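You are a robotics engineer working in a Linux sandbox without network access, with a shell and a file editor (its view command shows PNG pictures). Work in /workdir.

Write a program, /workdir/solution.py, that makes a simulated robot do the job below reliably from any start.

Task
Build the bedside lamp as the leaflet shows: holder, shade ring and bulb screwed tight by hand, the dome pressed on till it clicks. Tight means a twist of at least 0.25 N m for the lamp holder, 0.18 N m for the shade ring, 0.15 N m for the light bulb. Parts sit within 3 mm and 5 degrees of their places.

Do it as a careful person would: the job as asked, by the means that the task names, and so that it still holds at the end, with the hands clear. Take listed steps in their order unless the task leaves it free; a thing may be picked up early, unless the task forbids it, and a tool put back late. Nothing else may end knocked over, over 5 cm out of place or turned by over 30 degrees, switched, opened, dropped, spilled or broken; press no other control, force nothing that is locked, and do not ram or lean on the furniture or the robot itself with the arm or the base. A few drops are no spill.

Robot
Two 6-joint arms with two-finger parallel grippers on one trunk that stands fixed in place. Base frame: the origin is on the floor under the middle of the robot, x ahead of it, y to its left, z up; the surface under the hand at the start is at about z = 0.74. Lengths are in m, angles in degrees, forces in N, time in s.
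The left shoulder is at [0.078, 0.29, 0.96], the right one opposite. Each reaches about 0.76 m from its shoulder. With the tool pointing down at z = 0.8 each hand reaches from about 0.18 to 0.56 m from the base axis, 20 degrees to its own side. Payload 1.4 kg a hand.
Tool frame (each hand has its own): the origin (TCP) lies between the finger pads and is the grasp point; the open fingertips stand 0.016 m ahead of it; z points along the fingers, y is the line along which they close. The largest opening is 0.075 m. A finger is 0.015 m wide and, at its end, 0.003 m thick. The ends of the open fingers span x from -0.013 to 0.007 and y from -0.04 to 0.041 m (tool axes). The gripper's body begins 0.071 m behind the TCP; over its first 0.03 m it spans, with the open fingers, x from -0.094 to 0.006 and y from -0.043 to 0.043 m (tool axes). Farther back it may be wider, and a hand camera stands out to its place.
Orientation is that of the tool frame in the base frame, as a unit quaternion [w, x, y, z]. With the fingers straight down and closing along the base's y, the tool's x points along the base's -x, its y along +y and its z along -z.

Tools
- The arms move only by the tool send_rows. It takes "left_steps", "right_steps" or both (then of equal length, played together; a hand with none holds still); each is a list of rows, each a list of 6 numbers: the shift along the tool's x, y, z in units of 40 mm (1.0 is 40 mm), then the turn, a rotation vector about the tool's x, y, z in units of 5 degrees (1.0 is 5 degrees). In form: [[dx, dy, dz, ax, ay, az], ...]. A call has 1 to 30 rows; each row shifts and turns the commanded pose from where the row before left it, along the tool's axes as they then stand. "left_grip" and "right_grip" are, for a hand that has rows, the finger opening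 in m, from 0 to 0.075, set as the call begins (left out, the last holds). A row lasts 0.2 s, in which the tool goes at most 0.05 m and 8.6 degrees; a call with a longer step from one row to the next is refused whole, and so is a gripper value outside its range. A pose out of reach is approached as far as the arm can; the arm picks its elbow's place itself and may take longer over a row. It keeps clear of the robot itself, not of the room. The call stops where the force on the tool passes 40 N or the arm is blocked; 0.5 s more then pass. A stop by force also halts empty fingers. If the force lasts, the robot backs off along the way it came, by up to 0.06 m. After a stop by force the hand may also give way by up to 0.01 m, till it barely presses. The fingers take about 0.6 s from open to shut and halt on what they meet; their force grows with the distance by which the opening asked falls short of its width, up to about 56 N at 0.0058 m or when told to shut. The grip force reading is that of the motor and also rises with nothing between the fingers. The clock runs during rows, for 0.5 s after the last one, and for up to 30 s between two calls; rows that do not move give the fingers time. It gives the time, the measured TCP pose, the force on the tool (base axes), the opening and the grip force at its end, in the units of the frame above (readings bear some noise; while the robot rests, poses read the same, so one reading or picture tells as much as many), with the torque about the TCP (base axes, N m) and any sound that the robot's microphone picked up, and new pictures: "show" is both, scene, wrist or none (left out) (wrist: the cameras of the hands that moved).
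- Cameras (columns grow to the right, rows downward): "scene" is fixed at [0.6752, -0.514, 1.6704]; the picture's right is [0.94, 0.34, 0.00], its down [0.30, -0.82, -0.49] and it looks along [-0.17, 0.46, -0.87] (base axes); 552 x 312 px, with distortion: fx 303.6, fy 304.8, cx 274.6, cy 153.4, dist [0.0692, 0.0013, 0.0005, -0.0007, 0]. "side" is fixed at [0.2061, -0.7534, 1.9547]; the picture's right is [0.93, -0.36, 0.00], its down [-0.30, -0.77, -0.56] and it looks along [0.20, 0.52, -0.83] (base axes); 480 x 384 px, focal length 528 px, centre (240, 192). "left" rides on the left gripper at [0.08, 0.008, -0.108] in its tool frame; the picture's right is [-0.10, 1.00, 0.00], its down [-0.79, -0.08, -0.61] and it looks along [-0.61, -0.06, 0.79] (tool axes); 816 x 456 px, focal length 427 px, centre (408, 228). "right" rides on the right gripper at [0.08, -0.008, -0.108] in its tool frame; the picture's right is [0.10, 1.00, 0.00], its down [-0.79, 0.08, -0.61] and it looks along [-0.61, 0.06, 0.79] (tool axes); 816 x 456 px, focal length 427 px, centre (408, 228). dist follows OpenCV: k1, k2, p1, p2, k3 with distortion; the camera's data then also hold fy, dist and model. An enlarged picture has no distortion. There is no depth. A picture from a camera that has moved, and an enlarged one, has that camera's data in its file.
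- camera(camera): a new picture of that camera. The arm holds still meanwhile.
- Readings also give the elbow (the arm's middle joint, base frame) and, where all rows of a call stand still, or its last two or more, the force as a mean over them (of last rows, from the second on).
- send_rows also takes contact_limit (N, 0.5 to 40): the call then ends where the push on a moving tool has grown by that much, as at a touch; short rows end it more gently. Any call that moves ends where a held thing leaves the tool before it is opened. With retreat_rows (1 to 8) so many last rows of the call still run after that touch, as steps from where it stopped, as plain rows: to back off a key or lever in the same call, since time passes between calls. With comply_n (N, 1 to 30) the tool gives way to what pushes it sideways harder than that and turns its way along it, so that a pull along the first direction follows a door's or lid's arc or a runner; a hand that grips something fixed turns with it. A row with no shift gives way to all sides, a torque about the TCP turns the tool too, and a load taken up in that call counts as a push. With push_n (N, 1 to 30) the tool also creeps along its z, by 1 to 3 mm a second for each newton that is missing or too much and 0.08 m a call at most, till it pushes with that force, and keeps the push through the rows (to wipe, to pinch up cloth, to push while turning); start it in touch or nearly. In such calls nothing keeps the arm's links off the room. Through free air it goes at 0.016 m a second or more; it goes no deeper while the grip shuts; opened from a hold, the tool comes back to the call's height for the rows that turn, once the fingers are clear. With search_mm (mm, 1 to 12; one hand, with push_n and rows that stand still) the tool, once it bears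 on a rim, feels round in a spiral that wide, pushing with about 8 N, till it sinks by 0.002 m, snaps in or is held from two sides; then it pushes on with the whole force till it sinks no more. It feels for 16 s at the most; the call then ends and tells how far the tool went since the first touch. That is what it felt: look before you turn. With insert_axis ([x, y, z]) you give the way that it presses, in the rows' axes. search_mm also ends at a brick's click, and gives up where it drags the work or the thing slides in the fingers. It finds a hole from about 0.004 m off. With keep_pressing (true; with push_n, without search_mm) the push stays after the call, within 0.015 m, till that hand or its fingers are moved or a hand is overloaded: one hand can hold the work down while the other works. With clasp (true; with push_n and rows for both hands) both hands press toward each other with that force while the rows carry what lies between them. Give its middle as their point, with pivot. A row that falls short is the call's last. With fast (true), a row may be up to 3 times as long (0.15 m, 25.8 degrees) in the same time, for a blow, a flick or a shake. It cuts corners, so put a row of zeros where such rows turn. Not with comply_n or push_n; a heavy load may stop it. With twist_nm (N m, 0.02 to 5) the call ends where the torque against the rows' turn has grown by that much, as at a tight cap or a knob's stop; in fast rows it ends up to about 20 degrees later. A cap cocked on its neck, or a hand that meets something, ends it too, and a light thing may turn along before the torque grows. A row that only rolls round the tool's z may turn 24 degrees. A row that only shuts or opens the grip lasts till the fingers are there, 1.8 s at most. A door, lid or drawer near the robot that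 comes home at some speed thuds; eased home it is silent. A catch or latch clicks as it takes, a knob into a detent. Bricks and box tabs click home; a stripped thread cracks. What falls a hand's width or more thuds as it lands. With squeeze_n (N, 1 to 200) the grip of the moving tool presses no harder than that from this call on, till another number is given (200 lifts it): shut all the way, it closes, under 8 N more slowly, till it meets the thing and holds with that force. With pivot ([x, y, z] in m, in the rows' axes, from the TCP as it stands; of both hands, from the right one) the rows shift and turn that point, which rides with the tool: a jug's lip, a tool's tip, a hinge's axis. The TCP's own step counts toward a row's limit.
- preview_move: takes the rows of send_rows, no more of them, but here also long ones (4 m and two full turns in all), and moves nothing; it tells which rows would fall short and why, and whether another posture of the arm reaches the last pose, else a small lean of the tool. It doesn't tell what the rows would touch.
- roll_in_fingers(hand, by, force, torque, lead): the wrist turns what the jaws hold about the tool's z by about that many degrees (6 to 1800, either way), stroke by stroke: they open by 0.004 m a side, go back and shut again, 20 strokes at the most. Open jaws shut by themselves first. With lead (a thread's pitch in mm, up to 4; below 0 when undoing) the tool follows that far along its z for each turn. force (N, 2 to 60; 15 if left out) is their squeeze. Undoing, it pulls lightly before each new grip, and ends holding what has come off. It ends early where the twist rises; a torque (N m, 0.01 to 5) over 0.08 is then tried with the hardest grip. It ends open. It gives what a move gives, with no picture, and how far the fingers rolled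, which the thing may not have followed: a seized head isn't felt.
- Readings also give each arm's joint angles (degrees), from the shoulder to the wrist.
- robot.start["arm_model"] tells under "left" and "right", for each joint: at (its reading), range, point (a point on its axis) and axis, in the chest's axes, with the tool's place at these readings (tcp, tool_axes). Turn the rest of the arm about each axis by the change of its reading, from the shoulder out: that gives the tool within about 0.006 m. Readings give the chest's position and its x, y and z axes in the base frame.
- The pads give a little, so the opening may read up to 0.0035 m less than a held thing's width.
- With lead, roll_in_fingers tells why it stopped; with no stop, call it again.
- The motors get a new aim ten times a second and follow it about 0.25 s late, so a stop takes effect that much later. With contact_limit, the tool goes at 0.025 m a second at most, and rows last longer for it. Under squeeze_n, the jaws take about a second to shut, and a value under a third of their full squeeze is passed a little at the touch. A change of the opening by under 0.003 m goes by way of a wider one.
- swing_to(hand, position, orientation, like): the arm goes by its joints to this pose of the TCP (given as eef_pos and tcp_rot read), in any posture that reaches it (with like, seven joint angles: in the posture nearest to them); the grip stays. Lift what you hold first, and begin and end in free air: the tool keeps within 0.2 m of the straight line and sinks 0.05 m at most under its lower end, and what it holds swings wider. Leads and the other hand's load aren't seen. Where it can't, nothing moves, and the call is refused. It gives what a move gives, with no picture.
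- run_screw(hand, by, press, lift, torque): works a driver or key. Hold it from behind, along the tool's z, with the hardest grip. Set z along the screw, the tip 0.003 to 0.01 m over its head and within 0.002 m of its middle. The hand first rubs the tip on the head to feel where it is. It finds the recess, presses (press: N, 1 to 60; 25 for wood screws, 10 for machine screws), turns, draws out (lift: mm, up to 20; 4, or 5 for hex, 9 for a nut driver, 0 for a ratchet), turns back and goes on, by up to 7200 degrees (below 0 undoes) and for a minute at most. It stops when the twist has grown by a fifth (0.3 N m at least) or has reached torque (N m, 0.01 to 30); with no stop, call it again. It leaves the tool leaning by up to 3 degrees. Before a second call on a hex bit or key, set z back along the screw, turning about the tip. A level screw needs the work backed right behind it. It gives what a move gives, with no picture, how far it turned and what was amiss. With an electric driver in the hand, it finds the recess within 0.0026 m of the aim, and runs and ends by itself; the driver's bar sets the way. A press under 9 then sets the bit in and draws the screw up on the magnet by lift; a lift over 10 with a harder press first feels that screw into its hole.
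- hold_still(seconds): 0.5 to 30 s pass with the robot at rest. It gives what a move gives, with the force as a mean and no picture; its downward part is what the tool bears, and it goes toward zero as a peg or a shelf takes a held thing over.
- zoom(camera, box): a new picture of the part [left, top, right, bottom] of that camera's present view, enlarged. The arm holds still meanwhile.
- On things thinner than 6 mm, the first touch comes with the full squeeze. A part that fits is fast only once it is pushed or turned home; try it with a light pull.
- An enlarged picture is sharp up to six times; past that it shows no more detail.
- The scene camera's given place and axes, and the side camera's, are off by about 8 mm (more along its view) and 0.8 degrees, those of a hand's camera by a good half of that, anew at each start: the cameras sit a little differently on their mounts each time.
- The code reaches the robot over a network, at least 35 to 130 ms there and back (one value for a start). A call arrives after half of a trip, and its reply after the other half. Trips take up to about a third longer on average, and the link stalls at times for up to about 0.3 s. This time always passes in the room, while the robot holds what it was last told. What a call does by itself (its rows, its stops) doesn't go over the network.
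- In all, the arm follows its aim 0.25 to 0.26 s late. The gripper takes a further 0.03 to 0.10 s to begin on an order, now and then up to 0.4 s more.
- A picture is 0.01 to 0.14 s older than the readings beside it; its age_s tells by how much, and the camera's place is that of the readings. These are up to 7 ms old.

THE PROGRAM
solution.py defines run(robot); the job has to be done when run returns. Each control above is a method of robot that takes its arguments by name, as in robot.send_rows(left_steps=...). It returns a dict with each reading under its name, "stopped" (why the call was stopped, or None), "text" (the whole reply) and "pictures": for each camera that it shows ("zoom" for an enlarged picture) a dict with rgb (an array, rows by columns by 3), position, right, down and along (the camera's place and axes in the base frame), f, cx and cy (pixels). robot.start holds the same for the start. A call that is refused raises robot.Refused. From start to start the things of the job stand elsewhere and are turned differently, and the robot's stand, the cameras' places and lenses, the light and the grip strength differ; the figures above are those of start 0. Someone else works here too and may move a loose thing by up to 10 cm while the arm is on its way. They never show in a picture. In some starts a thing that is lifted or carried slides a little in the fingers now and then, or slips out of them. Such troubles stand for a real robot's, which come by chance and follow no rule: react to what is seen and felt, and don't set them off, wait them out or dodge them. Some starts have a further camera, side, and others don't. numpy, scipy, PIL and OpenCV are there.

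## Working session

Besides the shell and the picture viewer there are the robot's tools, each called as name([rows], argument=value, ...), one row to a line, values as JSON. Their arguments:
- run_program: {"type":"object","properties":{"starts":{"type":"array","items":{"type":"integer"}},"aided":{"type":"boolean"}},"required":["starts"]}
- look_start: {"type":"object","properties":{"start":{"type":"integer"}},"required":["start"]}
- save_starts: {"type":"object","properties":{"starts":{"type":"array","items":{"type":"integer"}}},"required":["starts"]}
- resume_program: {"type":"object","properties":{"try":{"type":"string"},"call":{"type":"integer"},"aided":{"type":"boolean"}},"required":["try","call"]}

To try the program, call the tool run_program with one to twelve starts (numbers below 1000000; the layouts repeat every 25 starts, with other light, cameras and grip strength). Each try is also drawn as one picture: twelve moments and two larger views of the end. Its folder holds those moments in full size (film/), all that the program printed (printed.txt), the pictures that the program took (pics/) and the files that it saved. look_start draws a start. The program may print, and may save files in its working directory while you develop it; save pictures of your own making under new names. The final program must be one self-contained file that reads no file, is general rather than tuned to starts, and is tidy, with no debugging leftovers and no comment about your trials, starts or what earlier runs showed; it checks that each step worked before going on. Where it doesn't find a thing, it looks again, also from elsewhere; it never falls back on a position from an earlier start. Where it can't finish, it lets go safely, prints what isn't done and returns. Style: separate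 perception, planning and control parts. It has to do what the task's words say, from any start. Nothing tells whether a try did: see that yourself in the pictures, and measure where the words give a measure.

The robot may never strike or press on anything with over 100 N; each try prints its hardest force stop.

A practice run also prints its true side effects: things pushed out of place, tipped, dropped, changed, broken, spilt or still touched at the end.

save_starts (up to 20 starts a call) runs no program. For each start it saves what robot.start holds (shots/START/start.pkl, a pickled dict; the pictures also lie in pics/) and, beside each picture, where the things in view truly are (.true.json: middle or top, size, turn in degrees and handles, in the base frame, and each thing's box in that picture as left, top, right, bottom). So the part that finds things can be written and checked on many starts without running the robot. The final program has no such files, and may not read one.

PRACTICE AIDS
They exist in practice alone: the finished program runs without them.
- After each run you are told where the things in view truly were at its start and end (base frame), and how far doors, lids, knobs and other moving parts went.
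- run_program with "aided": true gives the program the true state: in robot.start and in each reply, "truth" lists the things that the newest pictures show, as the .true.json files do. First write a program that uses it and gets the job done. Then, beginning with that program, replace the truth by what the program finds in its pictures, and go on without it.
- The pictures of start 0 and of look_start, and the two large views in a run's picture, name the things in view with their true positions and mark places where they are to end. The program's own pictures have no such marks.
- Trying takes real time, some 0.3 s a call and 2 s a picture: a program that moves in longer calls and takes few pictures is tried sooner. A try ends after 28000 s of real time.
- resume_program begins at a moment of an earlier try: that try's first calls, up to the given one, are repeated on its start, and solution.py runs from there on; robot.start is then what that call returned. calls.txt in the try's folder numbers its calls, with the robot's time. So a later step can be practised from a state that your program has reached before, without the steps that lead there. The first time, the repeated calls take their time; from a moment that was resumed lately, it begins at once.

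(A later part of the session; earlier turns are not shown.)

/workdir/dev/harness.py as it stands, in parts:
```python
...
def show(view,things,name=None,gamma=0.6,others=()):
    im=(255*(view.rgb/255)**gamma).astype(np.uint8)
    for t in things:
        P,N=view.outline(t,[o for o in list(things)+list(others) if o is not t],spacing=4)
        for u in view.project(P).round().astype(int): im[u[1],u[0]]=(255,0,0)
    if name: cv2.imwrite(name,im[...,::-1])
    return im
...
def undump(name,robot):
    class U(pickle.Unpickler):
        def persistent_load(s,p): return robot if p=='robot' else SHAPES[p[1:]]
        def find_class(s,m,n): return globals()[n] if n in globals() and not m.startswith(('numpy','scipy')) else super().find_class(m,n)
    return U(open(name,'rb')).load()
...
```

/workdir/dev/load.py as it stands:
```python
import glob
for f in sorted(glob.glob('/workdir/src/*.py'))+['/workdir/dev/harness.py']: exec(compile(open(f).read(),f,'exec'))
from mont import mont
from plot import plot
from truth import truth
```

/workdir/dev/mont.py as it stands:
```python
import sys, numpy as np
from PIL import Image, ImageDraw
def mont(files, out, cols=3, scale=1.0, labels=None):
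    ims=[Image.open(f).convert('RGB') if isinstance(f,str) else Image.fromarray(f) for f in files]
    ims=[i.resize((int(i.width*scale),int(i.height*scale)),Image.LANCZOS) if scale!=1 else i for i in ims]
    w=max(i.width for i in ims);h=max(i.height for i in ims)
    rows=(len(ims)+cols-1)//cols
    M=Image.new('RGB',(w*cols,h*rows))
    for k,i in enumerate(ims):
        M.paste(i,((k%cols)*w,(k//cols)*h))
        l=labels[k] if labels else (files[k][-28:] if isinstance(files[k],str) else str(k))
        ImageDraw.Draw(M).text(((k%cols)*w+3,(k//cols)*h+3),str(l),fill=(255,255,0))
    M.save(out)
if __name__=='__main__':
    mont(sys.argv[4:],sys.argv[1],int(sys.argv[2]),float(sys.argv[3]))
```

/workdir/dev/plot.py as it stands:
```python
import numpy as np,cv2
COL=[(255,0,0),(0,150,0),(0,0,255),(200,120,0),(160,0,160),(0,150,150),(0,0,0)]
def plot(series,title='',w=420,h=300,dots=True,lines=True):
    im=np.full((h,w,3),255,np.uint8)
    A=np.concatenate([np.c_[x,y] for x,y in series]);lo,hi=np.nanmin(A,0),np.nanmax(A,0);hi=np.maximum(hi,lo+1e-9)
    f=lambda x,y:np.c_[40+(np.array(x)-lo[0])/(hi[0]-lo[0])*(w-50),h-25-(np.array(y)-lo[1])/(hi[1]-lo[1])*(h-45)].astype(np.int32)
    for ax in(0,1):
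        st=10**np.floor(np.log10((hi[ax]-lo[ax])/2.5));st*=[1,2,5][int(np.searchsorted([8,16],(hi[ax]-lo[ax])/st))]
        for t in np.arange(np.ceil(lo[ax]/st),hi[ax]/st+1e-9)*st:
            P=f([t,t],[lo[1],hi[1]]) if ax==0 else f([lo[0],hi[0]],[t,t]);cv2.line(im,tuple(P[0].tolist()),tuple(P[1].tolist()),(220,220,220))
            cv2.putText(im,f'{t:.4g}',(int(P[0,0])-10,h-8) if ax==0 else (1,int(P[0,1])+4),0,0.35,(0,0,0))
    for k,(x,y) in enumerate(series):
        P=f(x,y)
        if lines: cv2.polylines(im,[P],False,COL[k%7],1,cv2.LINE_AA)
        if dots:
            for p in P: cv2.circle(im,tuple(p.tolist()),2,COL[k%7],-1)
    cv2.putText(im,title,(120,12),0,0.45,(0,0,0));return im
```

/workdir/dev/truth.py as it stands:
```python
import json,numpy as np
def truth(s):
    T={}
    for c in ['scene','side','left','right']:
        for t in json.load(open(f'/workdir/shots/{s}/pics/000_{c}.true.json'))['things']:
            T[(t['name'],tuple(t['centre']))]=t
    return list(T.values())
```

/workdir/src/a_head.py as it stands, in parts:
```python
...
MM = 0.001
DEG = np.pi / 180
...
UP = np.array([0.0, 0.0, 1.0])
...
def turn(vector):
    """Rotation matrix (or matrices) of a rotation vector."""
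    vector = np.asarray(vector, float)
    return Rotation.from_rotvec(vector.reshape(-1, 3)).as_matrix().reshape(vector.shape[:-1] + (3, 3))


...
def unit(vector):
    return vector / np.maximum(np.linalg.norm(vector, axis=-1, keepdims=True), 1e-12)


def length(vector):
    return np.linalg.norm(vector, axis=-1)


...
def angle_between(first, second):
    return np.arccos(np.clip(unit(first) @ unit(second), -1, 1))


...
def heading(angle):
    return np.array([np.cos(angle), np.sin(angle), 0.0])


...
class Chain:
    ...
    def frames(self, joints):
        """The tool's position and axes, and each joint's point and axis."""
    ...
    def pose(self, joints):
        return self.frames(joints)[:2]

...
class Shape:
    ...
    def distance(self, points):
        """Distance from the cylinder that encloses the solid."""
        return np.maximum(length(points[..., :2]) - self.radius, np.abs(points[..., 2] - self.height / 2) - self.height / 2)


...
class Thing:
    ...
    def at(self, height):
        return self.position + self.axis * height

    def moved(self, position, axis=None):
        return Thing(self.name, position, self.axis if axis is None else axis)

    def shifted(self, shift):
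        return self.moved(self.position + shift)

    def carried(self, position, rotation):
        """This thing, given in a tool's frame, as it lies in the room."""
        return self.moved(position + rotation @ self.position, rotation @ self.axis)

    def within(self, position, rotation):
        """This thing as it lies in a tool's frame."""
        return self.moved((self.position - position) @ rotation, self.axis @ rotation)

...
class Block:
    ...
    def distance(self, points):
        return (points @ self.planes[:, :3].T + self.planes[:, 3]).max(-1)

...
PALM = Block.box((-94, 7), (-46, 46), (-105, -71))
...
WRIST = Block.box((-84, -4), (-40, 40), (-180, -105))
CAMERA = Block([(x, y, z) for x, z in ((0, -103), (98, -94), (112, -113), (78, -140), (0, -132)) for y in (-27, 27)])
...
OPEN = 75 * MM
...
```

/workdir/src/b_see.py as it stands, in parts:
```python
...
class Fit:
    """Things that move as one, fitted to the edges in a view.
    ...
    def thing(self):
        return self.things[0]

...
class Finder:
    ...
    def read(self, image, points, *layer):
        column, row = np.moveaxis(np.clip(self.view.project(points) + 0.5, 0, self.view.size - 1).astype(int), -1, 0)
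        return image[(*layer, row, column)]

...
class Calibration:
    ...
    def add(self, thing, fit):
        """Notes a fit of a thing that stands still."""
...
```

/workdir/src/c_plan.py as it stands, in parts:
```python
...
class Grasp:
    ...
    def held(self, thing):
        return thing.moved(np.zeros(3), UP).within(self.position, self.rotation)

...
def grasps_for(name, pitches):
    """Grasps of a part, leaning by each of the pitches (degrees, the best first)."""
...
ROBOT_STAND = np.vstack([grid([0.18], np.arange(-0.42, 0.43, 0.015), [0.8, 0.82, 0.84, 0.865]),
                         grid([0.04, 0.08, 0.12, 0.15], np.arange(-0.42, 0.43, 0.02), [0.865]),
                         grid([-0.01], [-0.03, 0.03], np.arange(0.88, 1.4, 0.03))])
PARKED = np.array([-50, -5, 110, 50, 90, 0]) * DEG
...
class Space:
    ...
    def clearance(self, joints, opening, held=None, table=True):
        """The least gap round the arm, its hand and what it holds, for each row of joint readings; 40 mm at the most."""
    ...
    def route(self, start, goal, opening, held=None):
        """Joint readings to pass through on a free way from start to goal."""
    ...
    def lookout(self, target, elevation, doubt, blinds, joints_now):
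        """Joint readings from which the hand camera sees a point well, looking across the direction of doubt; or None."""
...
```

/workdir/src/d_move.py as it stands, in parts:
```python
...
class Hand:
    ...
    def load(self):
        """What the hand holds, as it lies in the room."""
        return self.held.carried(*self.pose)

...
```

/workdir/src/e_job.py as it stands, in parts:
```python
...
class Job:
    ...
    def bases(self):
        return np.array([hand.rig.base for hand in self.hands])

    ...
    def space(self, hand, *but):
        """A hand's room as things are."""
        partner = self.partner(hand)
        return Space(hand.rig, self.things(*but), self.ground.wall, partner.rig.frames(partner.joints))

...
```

View /workdir/view/a.png

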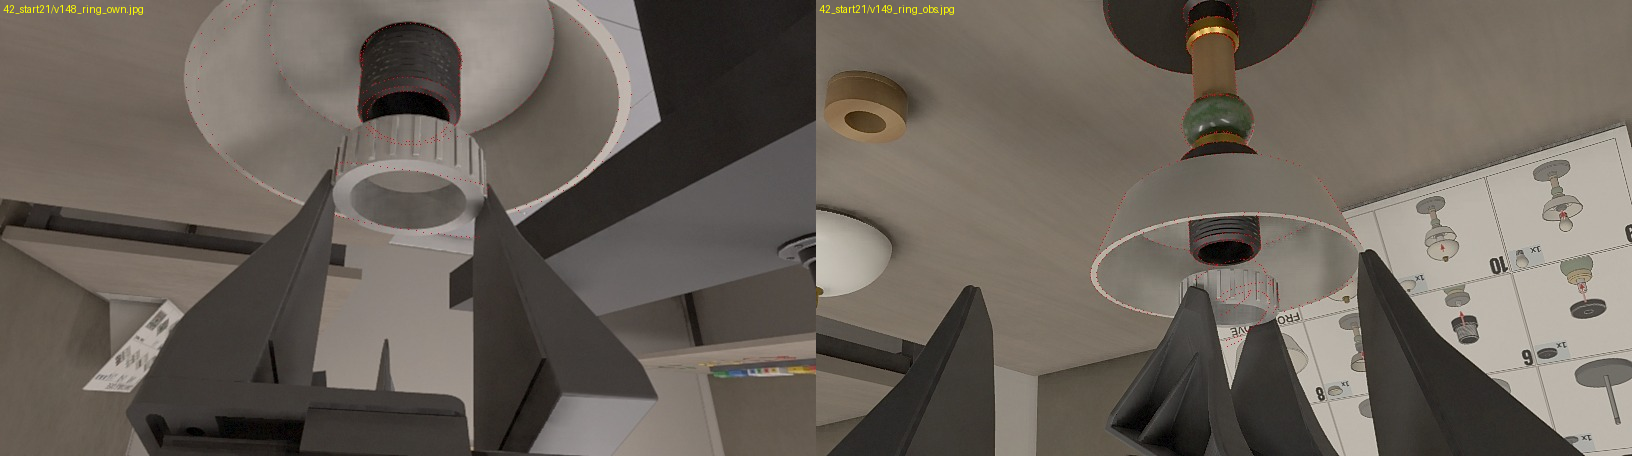

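```bash
cd /workdir; grep -h "TEXT" runs/04[012]_start*/log.txt | grep -v "snap\|left the tool" | cut -c1-260; cat > /tmp/t15.py <<'E'
exec(open('/workdir/dev/load.py').read())
for f in ('042_start15/job1','042_start16/job4'):
    job=undump(f'/workdir/runs/{f}.pkl',None)
    h=job.hands[1];o=job.hands[0]
    print(f,'q',h.joints/DEG,'other',o.joints/DEG,'bases',job.bases.ravel()*1000,'off',h.rig.errors[:6]/DEG)
    tcp,tool,pts,_=h.rig.frames(h.joints);print(' tcp',tcp*1000,'\n',np.round(tool,2).tolist(),'\n',pts*1000)
    tcp,tool,pts,_=h.rig.chain.frames(h.joints);print(' nominal tcp',tcp*1000,'\n',pts*1000)
    for n,b in (('palm',PALM),('wrist',WRIST),('cam',CAMERA)):
        print(n,b.distance((ROBOT_STAND-tcp)@tool).min()*1000, (b.corners@tool.T+tcp).min(0)*1000)
    print(' clr',job.space(h).clearance(h.joints,OPEN), 'other tcp',o.pose[0]*1000)
    print(h.reply['text'][:400])
E
OMP_NUM_THREADS=1 python /tmp/t15.py
```

```text
  TEXT 1995.3 stops so far: 1 | stopped in row 4 (right hand): the arm was blocked; the commanded pose is now the measured one
  TEXT 1996.6 stops so far: 1
  TEXT 1997.6 stops so far: 1
  TEXT 2000.9 stops so far: 1
  TEXT 2007.5 stops so far: 1
  TEXT 2008.9 stops so far: 1
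  TEXT 2009.7 stops so far: 1
  TEXT 2015.6 stops so far: 1
  TEXT 2022.6 stops so far: 1
  TEXT 2024.6 stops so far: 1
  TEXT 2026.5 stops so far: 1
  TEXT 2031.0 stops so far: 1
  TEXT 2034.6 stops so far: 1
  TEXT 2040.0 stops so far: 1
  TEXT 2045.6 stops so far: 1
  TEXT 2049.6 stops so far: 1
  TEXT 2054.0 stops so far: 1
  TEXT 2058.5 stops so far: 1
  TEXT 2062.3 stops so far: 1
  TEXT 2065.4 stops so far: 1
  TEXT 2071.5 stops so far: 1
  TEXT 2073.4 stops so far: 1
  TEXT 2075.3 stops so far: 1
  TEXT 2100.2 stops so far: 1
  TEXT 2102.3 stops so far: 1
  TEXT 2105.6 stops so far: 1
  TEXT 2107.8 stops so far: 1
  TEXT 2109.2 stops so far: 1
  TEXT 2110.2 stops so far: 1
  TEXT 2111.8 stops so far: 1
  TEXT 2113.3 stops so far: 1
  TEXT 2114.8 stops so far: 1
  TEXT 2116.3 stops so far: 1
  TEXT 2117.9 stops so far: 1
  TEXT 2119.3 stops so far: 1
  TEXT 2120.9 stops so far: 1
  TEXT 2122.4 stops so far: 1
  TEXT 2124.0 stops so far: 2 | stopped in row 4 (right hand): the arm was blocked; the commanded pose is now the measured one
  TEXT 2125.3 stops so far: 2
  TEXT 2126.3 stops so far: 2
  TEXT 2129.5 stops so far: 2
  TEXT 2136.2 stops so far: 2
  TEXT 2137.6 stops so far: 2
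  TEXT 2138.4 stops so far: 2
  TEXT 2144.3 stops so far: 2
  TEXT 2151.1 stops so far: 2
  TEXT 2153.2 stops so far: 2
  TEXT 2155.0 stops so far: 2
  TEXT 2159.6 stops so far: 2
  TEXT 2163.1 stops so far: 2
  TEXT 2168.4 stops so far: 2
  TEXT 2174.0 stops so far: 2
  TEXT 2177.9 stops so far: 2
  TEXT 2182.4 stops so far: 2
  TEXT 2186.8 stops so far: 2
  TEXT 2190.7 stops so far: 2
  TEXT 2193.7 stops so far: 2
  TEXT 2199.8 stops so far: 2
  TEXT 2201.7 stops so far: 2
  TEXT 2203.6 stops so far: 2
  TEXT 2227.3 stops so far: 2
  TEXT 2229.6 stops so far: 2
  TEXT 2232.8 stops so far: 2
  TEXT 2234.7 stops so far: 2
  TEXT 2235.7 stops so far: 2
  TEXT 2237.3 stops so far: 2
  TEXT 2238.3 stops so far: 2
  TEXT 2240.0 stops so far: 2
  TEXT 2241.4 stops so far: 2
  TEXT 2242.9 stops so far: 2
  TEXT 2244.4 stops so far: 2
  TEXT 2246.0 stops so far: 2
  TEXT 2247.5 stops so far: 2
  TEXT 2249.0 stops so far: 2
  TEXT 2250.5 stops so far: 2
  TEXT 2252.2 stops so far: 3 | stopped in row 4 (right hand): the arm was blocked; the commanded pose is now the measured one
  TEXT 2253.5 stops so far: 3
  TEXT 2254.5 stops so far: 3
  TEXT 2257.8 stops so far: 3
  TEXT 2264.4 stops so far: 3
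  TEXT 2265.8 stops so far: 3
  TEXT 2266.6 stops so far: 3
  TEXT 2272.5 stops so far: 3
  TEXT 2279.3 stops so far: 3
  TEXT 2281.3 stops so far: 3
  TEXT 2283.2 stops so far: 3
  TEXT 1360.2 the right forearm leant on something, up to 6 N
  TEXT 1361.2 the right forearm leant on something, up to 7 N
  TEXT 1362.4 the right forearm leant on something, up to 6 N
  TEXT 1363.4 the right forearm leant on something, up to 7 N
  TEXT 1364.3 the right forearm leant on something, up to 4 N
  TEXT 1366.7 the right forearm leant on something, up to 9 N
  TEXT 1367.7 the right forearm leant on something, up to 8 N
  TEXT 1370.2 the right forearm leant on something, up to 9 N
  TEXT 1743.8 stops so far: 1 | stopped in row 1 (right hand): the arm was blocked; the commanded pose is now the measured one
  TEXT 1744.7 stops so far: 1
  TEXT 1747.9 stops so far: 1
  TEXT 1752.9 stops so far: 1
  TEXT 1754.0 stops so far: 1
  TEXT 1754.8 stops so far: 1
  TEXT 1761.5 stops so far: 1
  TEXT 1767.8 stops so far: 1
  TEXT 1769.7 stops so far: 1
  TEXT 581.8 heard: thud
  TEXT 222.1 stopped in row 22 (right hand): the arm was blocked; the commanded pose is now the measured onestopped in row 22 (right hand): the arm was blocked; the commanded pose is now the measured one
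  TEXT 720.5 stopped in row 14 (left hand): the arm was blocked (hand on something outside); the commanded pose is now the measured onestopped in row 14 (left hand): the arm was blocked (hand on something outside); the commanded pose is now the measured one
  TEXT 723.4 heard: thud
  TEXT 178.8 right hand out of reach, approached as far as the arm can: row 16 (row 16: the arm would meet the robot's body; short by 0.031 m and 5.0 degrees)
  TEXT 1415.6 right hand out of reach, approached as far as the arm can: row 27 (row 27: the arm would meet the robot's body; short by 0.003 m and 3.0 degrees)
042_start15/job1 q [-48.5 -22.1 133.4  77.2 104.7  19.2] other [ 25.5   4.2 120.   12.   90.2  -1.1] bases [  69.9  297.8  918.3   51.2 -301.4  919.2] off [-0.1  0.3 -0.1 -4.2 -2.  -4.1]
 tcp [ 105.7 -401.5  937.6] 
 [[-0.45, 0.87, -0.19], [0.89, 0.44, -0.09], [0.01, -0.21, -0.98]] 
 [[  51.2 -301.4  919.2]
 [  63.5 -316.3  960.4]
 [  -5.7 -243.1 1204.4]
 [ 160.  -430.6 1173.4]
 [ 183.8 -455.9 1097.1]
 [ 150.8 -429.5 1065.1]]
 nominal tcp [ 101.6 -389.3  941.8] 
 [[  60.  -299.9  919.1]
 [  73.2 -314.8  960. ]
 [   7.5 -240.4 1204.6]
 [ 173.2 -427.7 1171.6]
 [ 191.8 -448.8 1092.7]
 [ 155.9 -421.8 1064.7]]
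palm 112.17116762552484 [  78.8 -489.3  991.3]
wrist 145.25100014332793 [  98.  -475.7 1026.1]
cam 132.93453923376873 [  66.5 -393.5 1029.6]
 clr [0.] other tcp [434.3 127.9 927.2]
clock: 178.8
left_eef_pos: [0.4304, 0.1258, 0.9294]
left_tcp_rot: [0.363, 0.211, 0.904, -0.077]
left_wrist_force: [-0.5, -0.6, 0.6]
left_wrist_torque: [0.0, 0.03, -0.04]
left_finger_gap: 0.0246
left_grip_force: 28.8
left_joint angles: [25.4, 4.2, 0.0, 120.3, 11.9, 90.2, -1.1]
left_elbow: [0.0981, 0.2849, 1.2239]
right_eef_pos: [0.1017, -0.3893, 0.9419]
right_tcp_rot: [-0.103, 0.543, 0.827, -0.105]
042_start16/job4 q [-78.7  31.1 134.9  34.1  43.8  91.2] other [-50.1  -4.1 110.4  50.1  90.2   0.1] bases [  53.9  311.1  921.9   61.6 -296.5  920.2] off [-0.2  0.2 -0.  -2.1 -1.5 -0.6]
 tcp [ 255.9 -488.7  818.1] 
 [[0.7, 0.18, 0.69], [-0.1, -0.93, 0.35], [0.7, -0.32, -0.64]] 
 [[  61.6 -296.5  920.2]
 [  65.  -316.   961.1]
 [  88.9 -451.  1186.7]
 [ 114.1 -565.   963.2]
 [ 117.9 -579.2  880.6]
 [ 134.8 -530.   870.4]]
 nominal tcp [ 250.7 -486.4  814.6] 
 [[  59.7 -299.9  919. ]
 [  63.6 -319.5  959.9]
 [  90.5 -453.3 1185.9]
 [ 113.5 -568.2  962.6]
 [ 115.7 -579.6  879.5]
 [ 131.8 -530.   870.2]]
palm 36.02348447482219 [ 104.8 -569.   781.2]
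wrist 50.988513142979095 [  63.5 -590.2  812.2]
cam 63.988513142979095 [ 158.8 -573.7  871.8]
 clr [0.] other tcp [263.9 556.2 980.5]
clock: 1415.6
left_eef_pos: [0.2579, 0.5399, 0.9763]
left_tcp_rot: [0.187, -0.418, 0.885, 0.09]
left_wrist_force: [-0.6, -2.0, -1.9]
left_wrist_torque: [-0.02, -0.02, -0.06]
left_finger_gap: 0.0747
left_grip_force: 0.1
left_joint angles: [-50.4, -3.9, 0.0, 109.9, 50.1, 90.2, 0.1]
left_elbow: [0.0586, 0.3045, 1.2251]
right_eef_pos: [0.2509, -0.4865, 0.8145]
right_tcp_rot: [-0.202, 0.908, 0.011, 0.3
```

```bash
cd /workdir; sed -n 20,40p runs/042_start15/log.txt | cut -c1-200; cat > /tmp/t15.py <<'E'
exec(open('/workdir/dev/load.py').read())
job=undump('/workdir/runs/042_start15/job1.pkl',None)
h=job.hands[1];o=job.hands[0]
sp=job.space(h)
print('clr',sp.clearance(h.joints,OPEN)*1000)
for k in range(1,8):
    for w in (8,):
        pass
mouth=job.lamp[0].at(0.142)
for d in (heading(0.3),heading(1.2),heading(2.2)):
    post=sp.lookout(mouth,8*DEG,d*0.001,job.loose,PARKED)
    print('post',post/DEG)
    way=sp.route(PARKED,post,OPEN)
    for q in way: print('  ',q/DEG,h.rig.frames(q)[0]*1000,sp.clearance(q,OPEN)*1000)
job=undump('/workdir/runs/042_start16/job4.pkl',None)
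h=job.hands[1];print(job.space(h).clearance(h.joints,OPEN)*1000)
E
OMP_NUM_THREADS=1 python /tmp/t15.py; grep -n "^\(4[0-9]\|5[0-9]\|6[0-9]\|7[0-9]\|8[0-9]\|9[0-9]\|10[0-9]\|11[0-9]\) 1[67]" runs/042_start15/calls.txt
```

```text
  foot [438.2 122.  740. ] foot [431. 122. 740.] tilt 0 yaw -87.0
REACH cover left cost 0.0 q [ 41.5   5.3 146.8  -4.5  56.  -42.5] t 150.6
  refit cover [-0.1 -0.5 -0.5] 0.88 251
  refit cover [-0.5 -0.2  0.6] 0.85 296
  at [-0.5 -2.2  1.6] t 160.2 F [0.6, 1.8, 5.2] M [0.0, 0.21, 0.02] gap 0.0483 
  up [-3.2  6.5 33.7] strain [ 0.   0.3 -0.3 -0.7  1.   0.1] t 165.5 F [0.4, 0.3, -3.5] M [-0.02, -0.01, -0.01] gap 0.0249 
  inhand [-1.1 -0.6  0.6] [-0.  -0.3  0. ] sup 0.94 262 gap 24.9
MATE cover [ 25.6   6.2 125.    4.1  88.9  -1.2]
  inhand [4.4 0.  5.7] [-0.2 -1.   0.2] sup 0.95 277 gap 24.6
    view own [ 1.6  3.5 19.8] sup 0.95 277 0.0 0 tilt [-0.6 -1. ] => [ 1.6  3.5 19.8] +- [3. 3. 3.] true [ 4.  3. 19.]
  TEXT 178.8 right hand out of reach, approached as far as the arm can: row 16 (row 16: the arm would meet the robot's body; short by 0.031 m and 5.0 degrees)
  CREEP left [-0.1  0.   0.   0.3 -0.1  0.   0. ]
TROUBLE cover the right arm was stopped on its way t 170.6 178.8 ['build:2152', 'perform:2102', 'lead_in:1973', 'gauge:1951', 'watch:1943', 'goto:1742']
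  CREEP right [0.  0.  0.  0.  0.  0.2 0. ]
RECOUNT right [-1.   0.6  2.   0.1  1.1 -0. ]
  CREEP right [ 0.   0.   0.  -0.2  0.  -0.1  0. ]
  lamp [-0.6  1.6  0.1] 0.59 27
  lamp [-0.8  1.1  0.1] 0.68 59
  lamp [-2.2  0.   0.2] 0.88 164
  lamp [ 1.8 -0.2  0.4] 0.87 210
  lamp [-2.   0.2  0.2] 0.93 166
clr [40.]
post [ 27.3  52.6  51.4  69.   42.1 -71. ]
   [ 27.3  52.6  51.4  69.   42.1 -71. ] [461.7  20.3 907.4] [32.4]
post [ 83.2  16.2 104.2  42.9 137.7  67.2]
   [-49.2 -24.8 138.3  84.  108.1  23.8] [  68.3 -370.4  935.2] [31.1]
   [ 85.1  11.5 104.8  43.4 138.5  71.2] [177.2  82.8 955.8] [29.9]
   [ 83.2  16.2 104.2  42.9 137.7  67.2] [189.   79.5 928.3] [39.]
post [ 60.6  -0.6 131.    6.5 110.2  21.5]
   [  6.3 -22.  123.8  44.4 100.7  11.6] [ 336.5 -289.8 1001.7] [40.]
   [ 60.6  -0.6 131.    6.5 110.2  21.5] [276.2  16.4 919.9] [33.5]
[23.7]
76:76 160.2 s send_rows
77:77 162.0 s send_rows
78:78 163.0 s send_rows
79:79 165.5 s send_rows
80:80 165.6 s camera
81:81 170.6 s send_rows
82:82 170.6 s camera
83:83 178.8 s send_rows
84:84 179.6 s send_rows
```

```bash
cd /workdir; rm -rf dev/src_old3; cp -r src dev/src_old3; cat dev/ed.py dev/prof2.py | head -60; cat > /tmp/fh.py <<'E'
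exec(open('/workdir/dev/load.py').read())
import re
old=fit_in_hand
def new(view, load, others, pivot=None):
    best = Fit(view, [load], 0.8 * MM, others, 2 * DEG, pivot)
    tcp, tool = view.tool
    outward, full = unit(tool[:, 2] - UP), max(best.count,1)
    def merit(fit): return fit.support * min(fit.count / (0.8*full), 1) ** 0.5
    for swing in (0, 9, -9, 18, -18, 28, -28):
        if merit(best) > 0.66:
            break
        rotation = turn(tool[:, 1] * swing * DEG)
        for slip in (0, 4, 8, 12):
            guess = load.moved(tcp + rotation @ (load.position - tcp) + outward * slip * MM, rotation @ load.axis)
            fit = Fit(view, [guess], 2 * MM, others, 4 * DEG, pivot)
            best = fit if merit(fit) > merit(best) + 0.04 else best
    return best
if __name__=='__main__':
  rng=np.random.default_rng(0)
  res={}
  for run in ('042_start4','042_start9','042_start21','042_start14','042_start20','042_start7'):
    seen=set()
    for f in sorted(glob.glob(f'/workdir/runs/{run}/v*_own.pkl')):
        name=f.split('_')[-2]
        if name in seen: continue
        seen.add(name)
        if (run,name) in (('042_start4','bead'),('042_start21','ring')): continue
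        view,things=undump(f,None)
        view.image=cv2.GaussianBlur(view.rgb.astype(np.float32),(0,0),0.7)+12
        true=things[0];tcp,tool=view.tool
        for s,way,sw in ((3,tool[:,2],0),(6,-UP,0),(8,tool[:,2],0),(11,tool[:,2],0),(0,UP,12),(5,tool[:,2],-10)):
            R=turn(tool[:,1]*sw*DEG)
            g=true.moved(tcp+R@(true.position-tcp)-way*s*MM,R@true.axis)
            for k,fn in (('old',old),('new',new)):
                t=time.time();fit=fn(view,g,things[1:])
                res.setdefault((name,k),[]).append((length(fit.thing.middle-true.middle)*1000,angle_between(fit.thing.axis,true.axis)/DEG,time.time()-t))
  for k,v in sorted(res.items()):
    v=np.array(v);print(k,'bad',((v[:,0]>1.5)|(v[:,1]>4)).reshape(-1,6).sum(0),'of',len(v)//6,'t %.2f'%v[:,2].mean())
E
OMP_NUM_THREADS=1 python /tmp/fh.py
```

```text
def sub(f,a,b,n=1):
    f='/workdir/src/'+f if '/' not in f else f
    s=open(f).read();assert s.count(a)>=1,('missing',a);assert n==0 or s.count(a)==n,('count',s.count(a),a);open(f,'w').write(s.replace(a,b))
exec(open('/workdir/dev/load.py').read())
import sys,glob
def load(f):
    v,things=undump(f,None);v.image=cv2.GaussianBlur(v.rgb.astype(np.float32),(0,0),0.7)+12;return v,things
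def refine(name,fn,p,files,tilt=3*DEG):
    p=np.array(p,float);p0=p.copy();obs=[]
    for f in files:
        v,things=load(f)
        for t in things:
            if t.name==name: obs.append([v,t,[o for o in things if o is not t],t.middle.copy(),f])
    for reach in (8,6,4,3,3,2,2,2):
        S=Shape(fn(*p),SHAPES[name].colour);A=S.section;B=np.roll(A,-1,0);dP=[(np.array(fn(*(p+0.01*e)))/1000-A)/0.01 for e in np.eye(len(p))]
        n=len(p)+6*len(obs);Js=[];offs=[];ws=[]
        for i,o in enumerate(obs):
            v,t,others=o[:3];t.shape=S
            X,N=v.outline(t,others)
            if len(X)<5: continue
            off,g=v.seek(X,N,reach);a=v.leverage(X,N)
            l=(X-t.position)@t.axes;rz=np.c_[np.hypot(l[:,0],l[:,1]),l[:,2]];er=l[:,:2]/np.maximum(rz[:,:1],1e-9)
            tt=np.clip(((rz[:,None]-A)*(B-A)).sum(2)/np.maximum(((B-A)**2).sum(1),1e-12),0,1)
            kk=np.linalg.norm(A+tt[...,None]*(B-A)-rz[:,None],axis=2).argmin(1);tk=tt[np.arange(len(X)),kk][:,None]
            J=np.zeros((len(X),n))
            for j,d in enumerate(dP):
                e=d[kk]*(1-tk)+d[(kk+1)%len(A)]*tk
                J[:,j]=(a*(np.c_[er*e[:,:1],e[:,1]]@t.axes.T)).sum(1)
            J[:,len(p)+6*i:len(p)+6*i+6]=np.c_[a/1000,np.cross(X-t.middle,a)*DEG]
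            Js.append(J);offs.append(off);ws.append(g)
        J=np.concatenate(Js);off=np.concatenate(offs);w0=np.concatenate(ws)
        Pm=np.diag([1.0]*len(p)+[0.3,0.3,0.3,.3,.3,.3]*len(obs));e0=np.r_[p0-p,np.concatenate([np.r_[(o[3]-o[1].middle)*1000,np.cross(o[1].axis,UP)/DEG] for o in obs])]
        x=np.zeros(n)
        for it in range(6):
            w=w0/(1+((off-J@x)/max(0.3*reach,0.7))**2)**2
            x=np.linalg.solve(J.T@(J*w[:,None])+Pm,J.T@(w*off)+Pm@e0)
        p+=x[:len(p)]
        for i,o in enumerate(obs):
            d=x[len(p)+6*i:len(p)+6*i+6];t=o[1];m=t.middle+d[:3]/1000;ax=turn(d[3:]*DEG)@t.axis;o[1]=t.moved(m-ax*t.shape.height/2,ax)
        print(reach,np.round(p,2),'sup %.2f'%np.mean((np.abs(off-J@x)<1)&(w0>0.2)),len(obs))
    return p,obs
('bead', 'new') bad [4 2 1 3 3 1] of 5 t 0.09
('bead', 'old') bad [4 1 2 3 3 1] of 5 t 0.04
('bulb', 'new') bad [2 0 1 2 0 5] of 6 t 0.13
('bulb', 'old') bad [2 0 0 1 2 4] of 6 t 0.06
('collar', 'new') bad [0 0 0 0 0 1] of 6 t 0.09
('collar', 'old') bad [0 0 0 0 0 0] of 6 t 0.05
('cover', 'new') bad [0 0 0 0 0 0] of 6 t 0.26
('cover', 'old') bad [0 0 0 0 0 0] of 6 t 0.09
('dome', 'new') bad [0 0 0 0 0 0] of 6 t 0.16
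('dome', 'old') bad [0 0 0 0 0 0] of 6 t 0.10
('holder', 'new') bad [0 0 0 0 0 0] of 6 t 0.22
('holder', 'old') bad [0 0 0 0 0 0] of 6 t 0.09
('ring', 'new') bad [0 0 0 0 0 0] of 5 t 0.18
('ring', 'old') bad [0 0 0 1 0 0] of 5 t 0.08
('shade', 'new') bad [0 0 0 0 0 0] of 6 t 0.23
('shade', 'old') bad [0 0 0 0 1 0] of 6 t 0.10
('sleeve', 'new') bad [0 0 0 0 1 0] of 6 t 0.14
('sleeve', 'old') bad [0 0 0 0 1 0] of 6 t 0.06
('spacer', 'new') bad [0 0 0 0 0 0] of 6 t 0.14
('spacer', 'old') bad [0 0 0 0 0 1] of 6 t 0.06
```

```bash
cd /workdir; cat > /tmp/fh2.py <<'E'
__name__='x'
exec(open('/tmp/fh.py').read())
ims=[]
for f,name,p in (('042_start4/v064_bead_own','bead',30),('042_start21/v148_ring_own','ring',30)):
    view,things=undump(f'/workdir/runs/{f}.pkl',None)
    view.image=cv2.GaussianBlur(view.rgb.astype(np.float32),(0,0),0.7)+12
    g=grasps_for(name,[p])[0].held(things[0]);load=g.carried(*view.tool)
    tcp,tool=view.tool
    for lamp in (things[1:],):
      for s in (0,4,8,12,16):
        fit=Fit(view,[load.shifted(unit(tool[:,2]-UP)*s*MM)],2*MM,lamp,4*DEG)
        print(name,s,(fit.thing.within(*view.tool).middle-g.middle)*1000,fit.thing.axis[:2]/DEG,'%.2f'%fit.support,fit.count)
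    for fn in (old,new):
        fit=fn(view,load,things[1:]);print(fn.__name__,(fit.thing.within(*view.tool).middle-g.middle)*1000,fit.thing.axis[:2]/DEG,'%.2f'%fit.support,fit.count)
    ims.append(show(view,[fit.thing])[40:300,280:540])
cv2.imwrite('/workdir/view/a.png',cv2.resize(np.hstack(ims),None,fx=3,fy=3)[...,::-1])
E
rm -f view/a.png; OMP_NUM_THREADS=1 python /tmp/fh2.py
```

```text
bead 0 [-1.1  1.  -1.9] [-1.6 -3.9] 0.41 110
bead 4 [-2.3 -1.2  2.1] [ 0.4 -0.7] 0.33 96
bead 8 [-2.   0.5  3. ] [-2.1 -0.3] 0.39 102
bead 12 [10.2 -0.1 10.7] [-0.6 -1. ] 0.72 126
bead 16 [ 9.5 -0.3 11.8] [-0.8 -0.7] 0.66 130
fit_in_hand [-5.   2.1  0.1] [ 14.  -10.8] 0.46 95
new [10.2 -0.1 10.7] [-0.6 -1. ] 0.72 126
ring 0 [ 1.3 -0.   6.2] [0.5 0.4] 0.57 185
ring 4 [0.9 0.2 6.9] [0.6 0.2] 0.59 184
ring 8 [-0.1 -0.4  8.4] [1.1 0.3] 0.59 185
ring 12 [ 2.9 -0.1  8.6] [ 0.9 -0.6] 0.65 192
ring 16 [ 1.7 -0.4 10.7] [ 0.2 -1.3] 0.59 191
fit_in_hand [ 1.2 -0.   6.4] [0.7 0.4] 0.55 181
new [ 3.2 -0.2  5.7] [ 1.7 -3.6] 0.96 195
```

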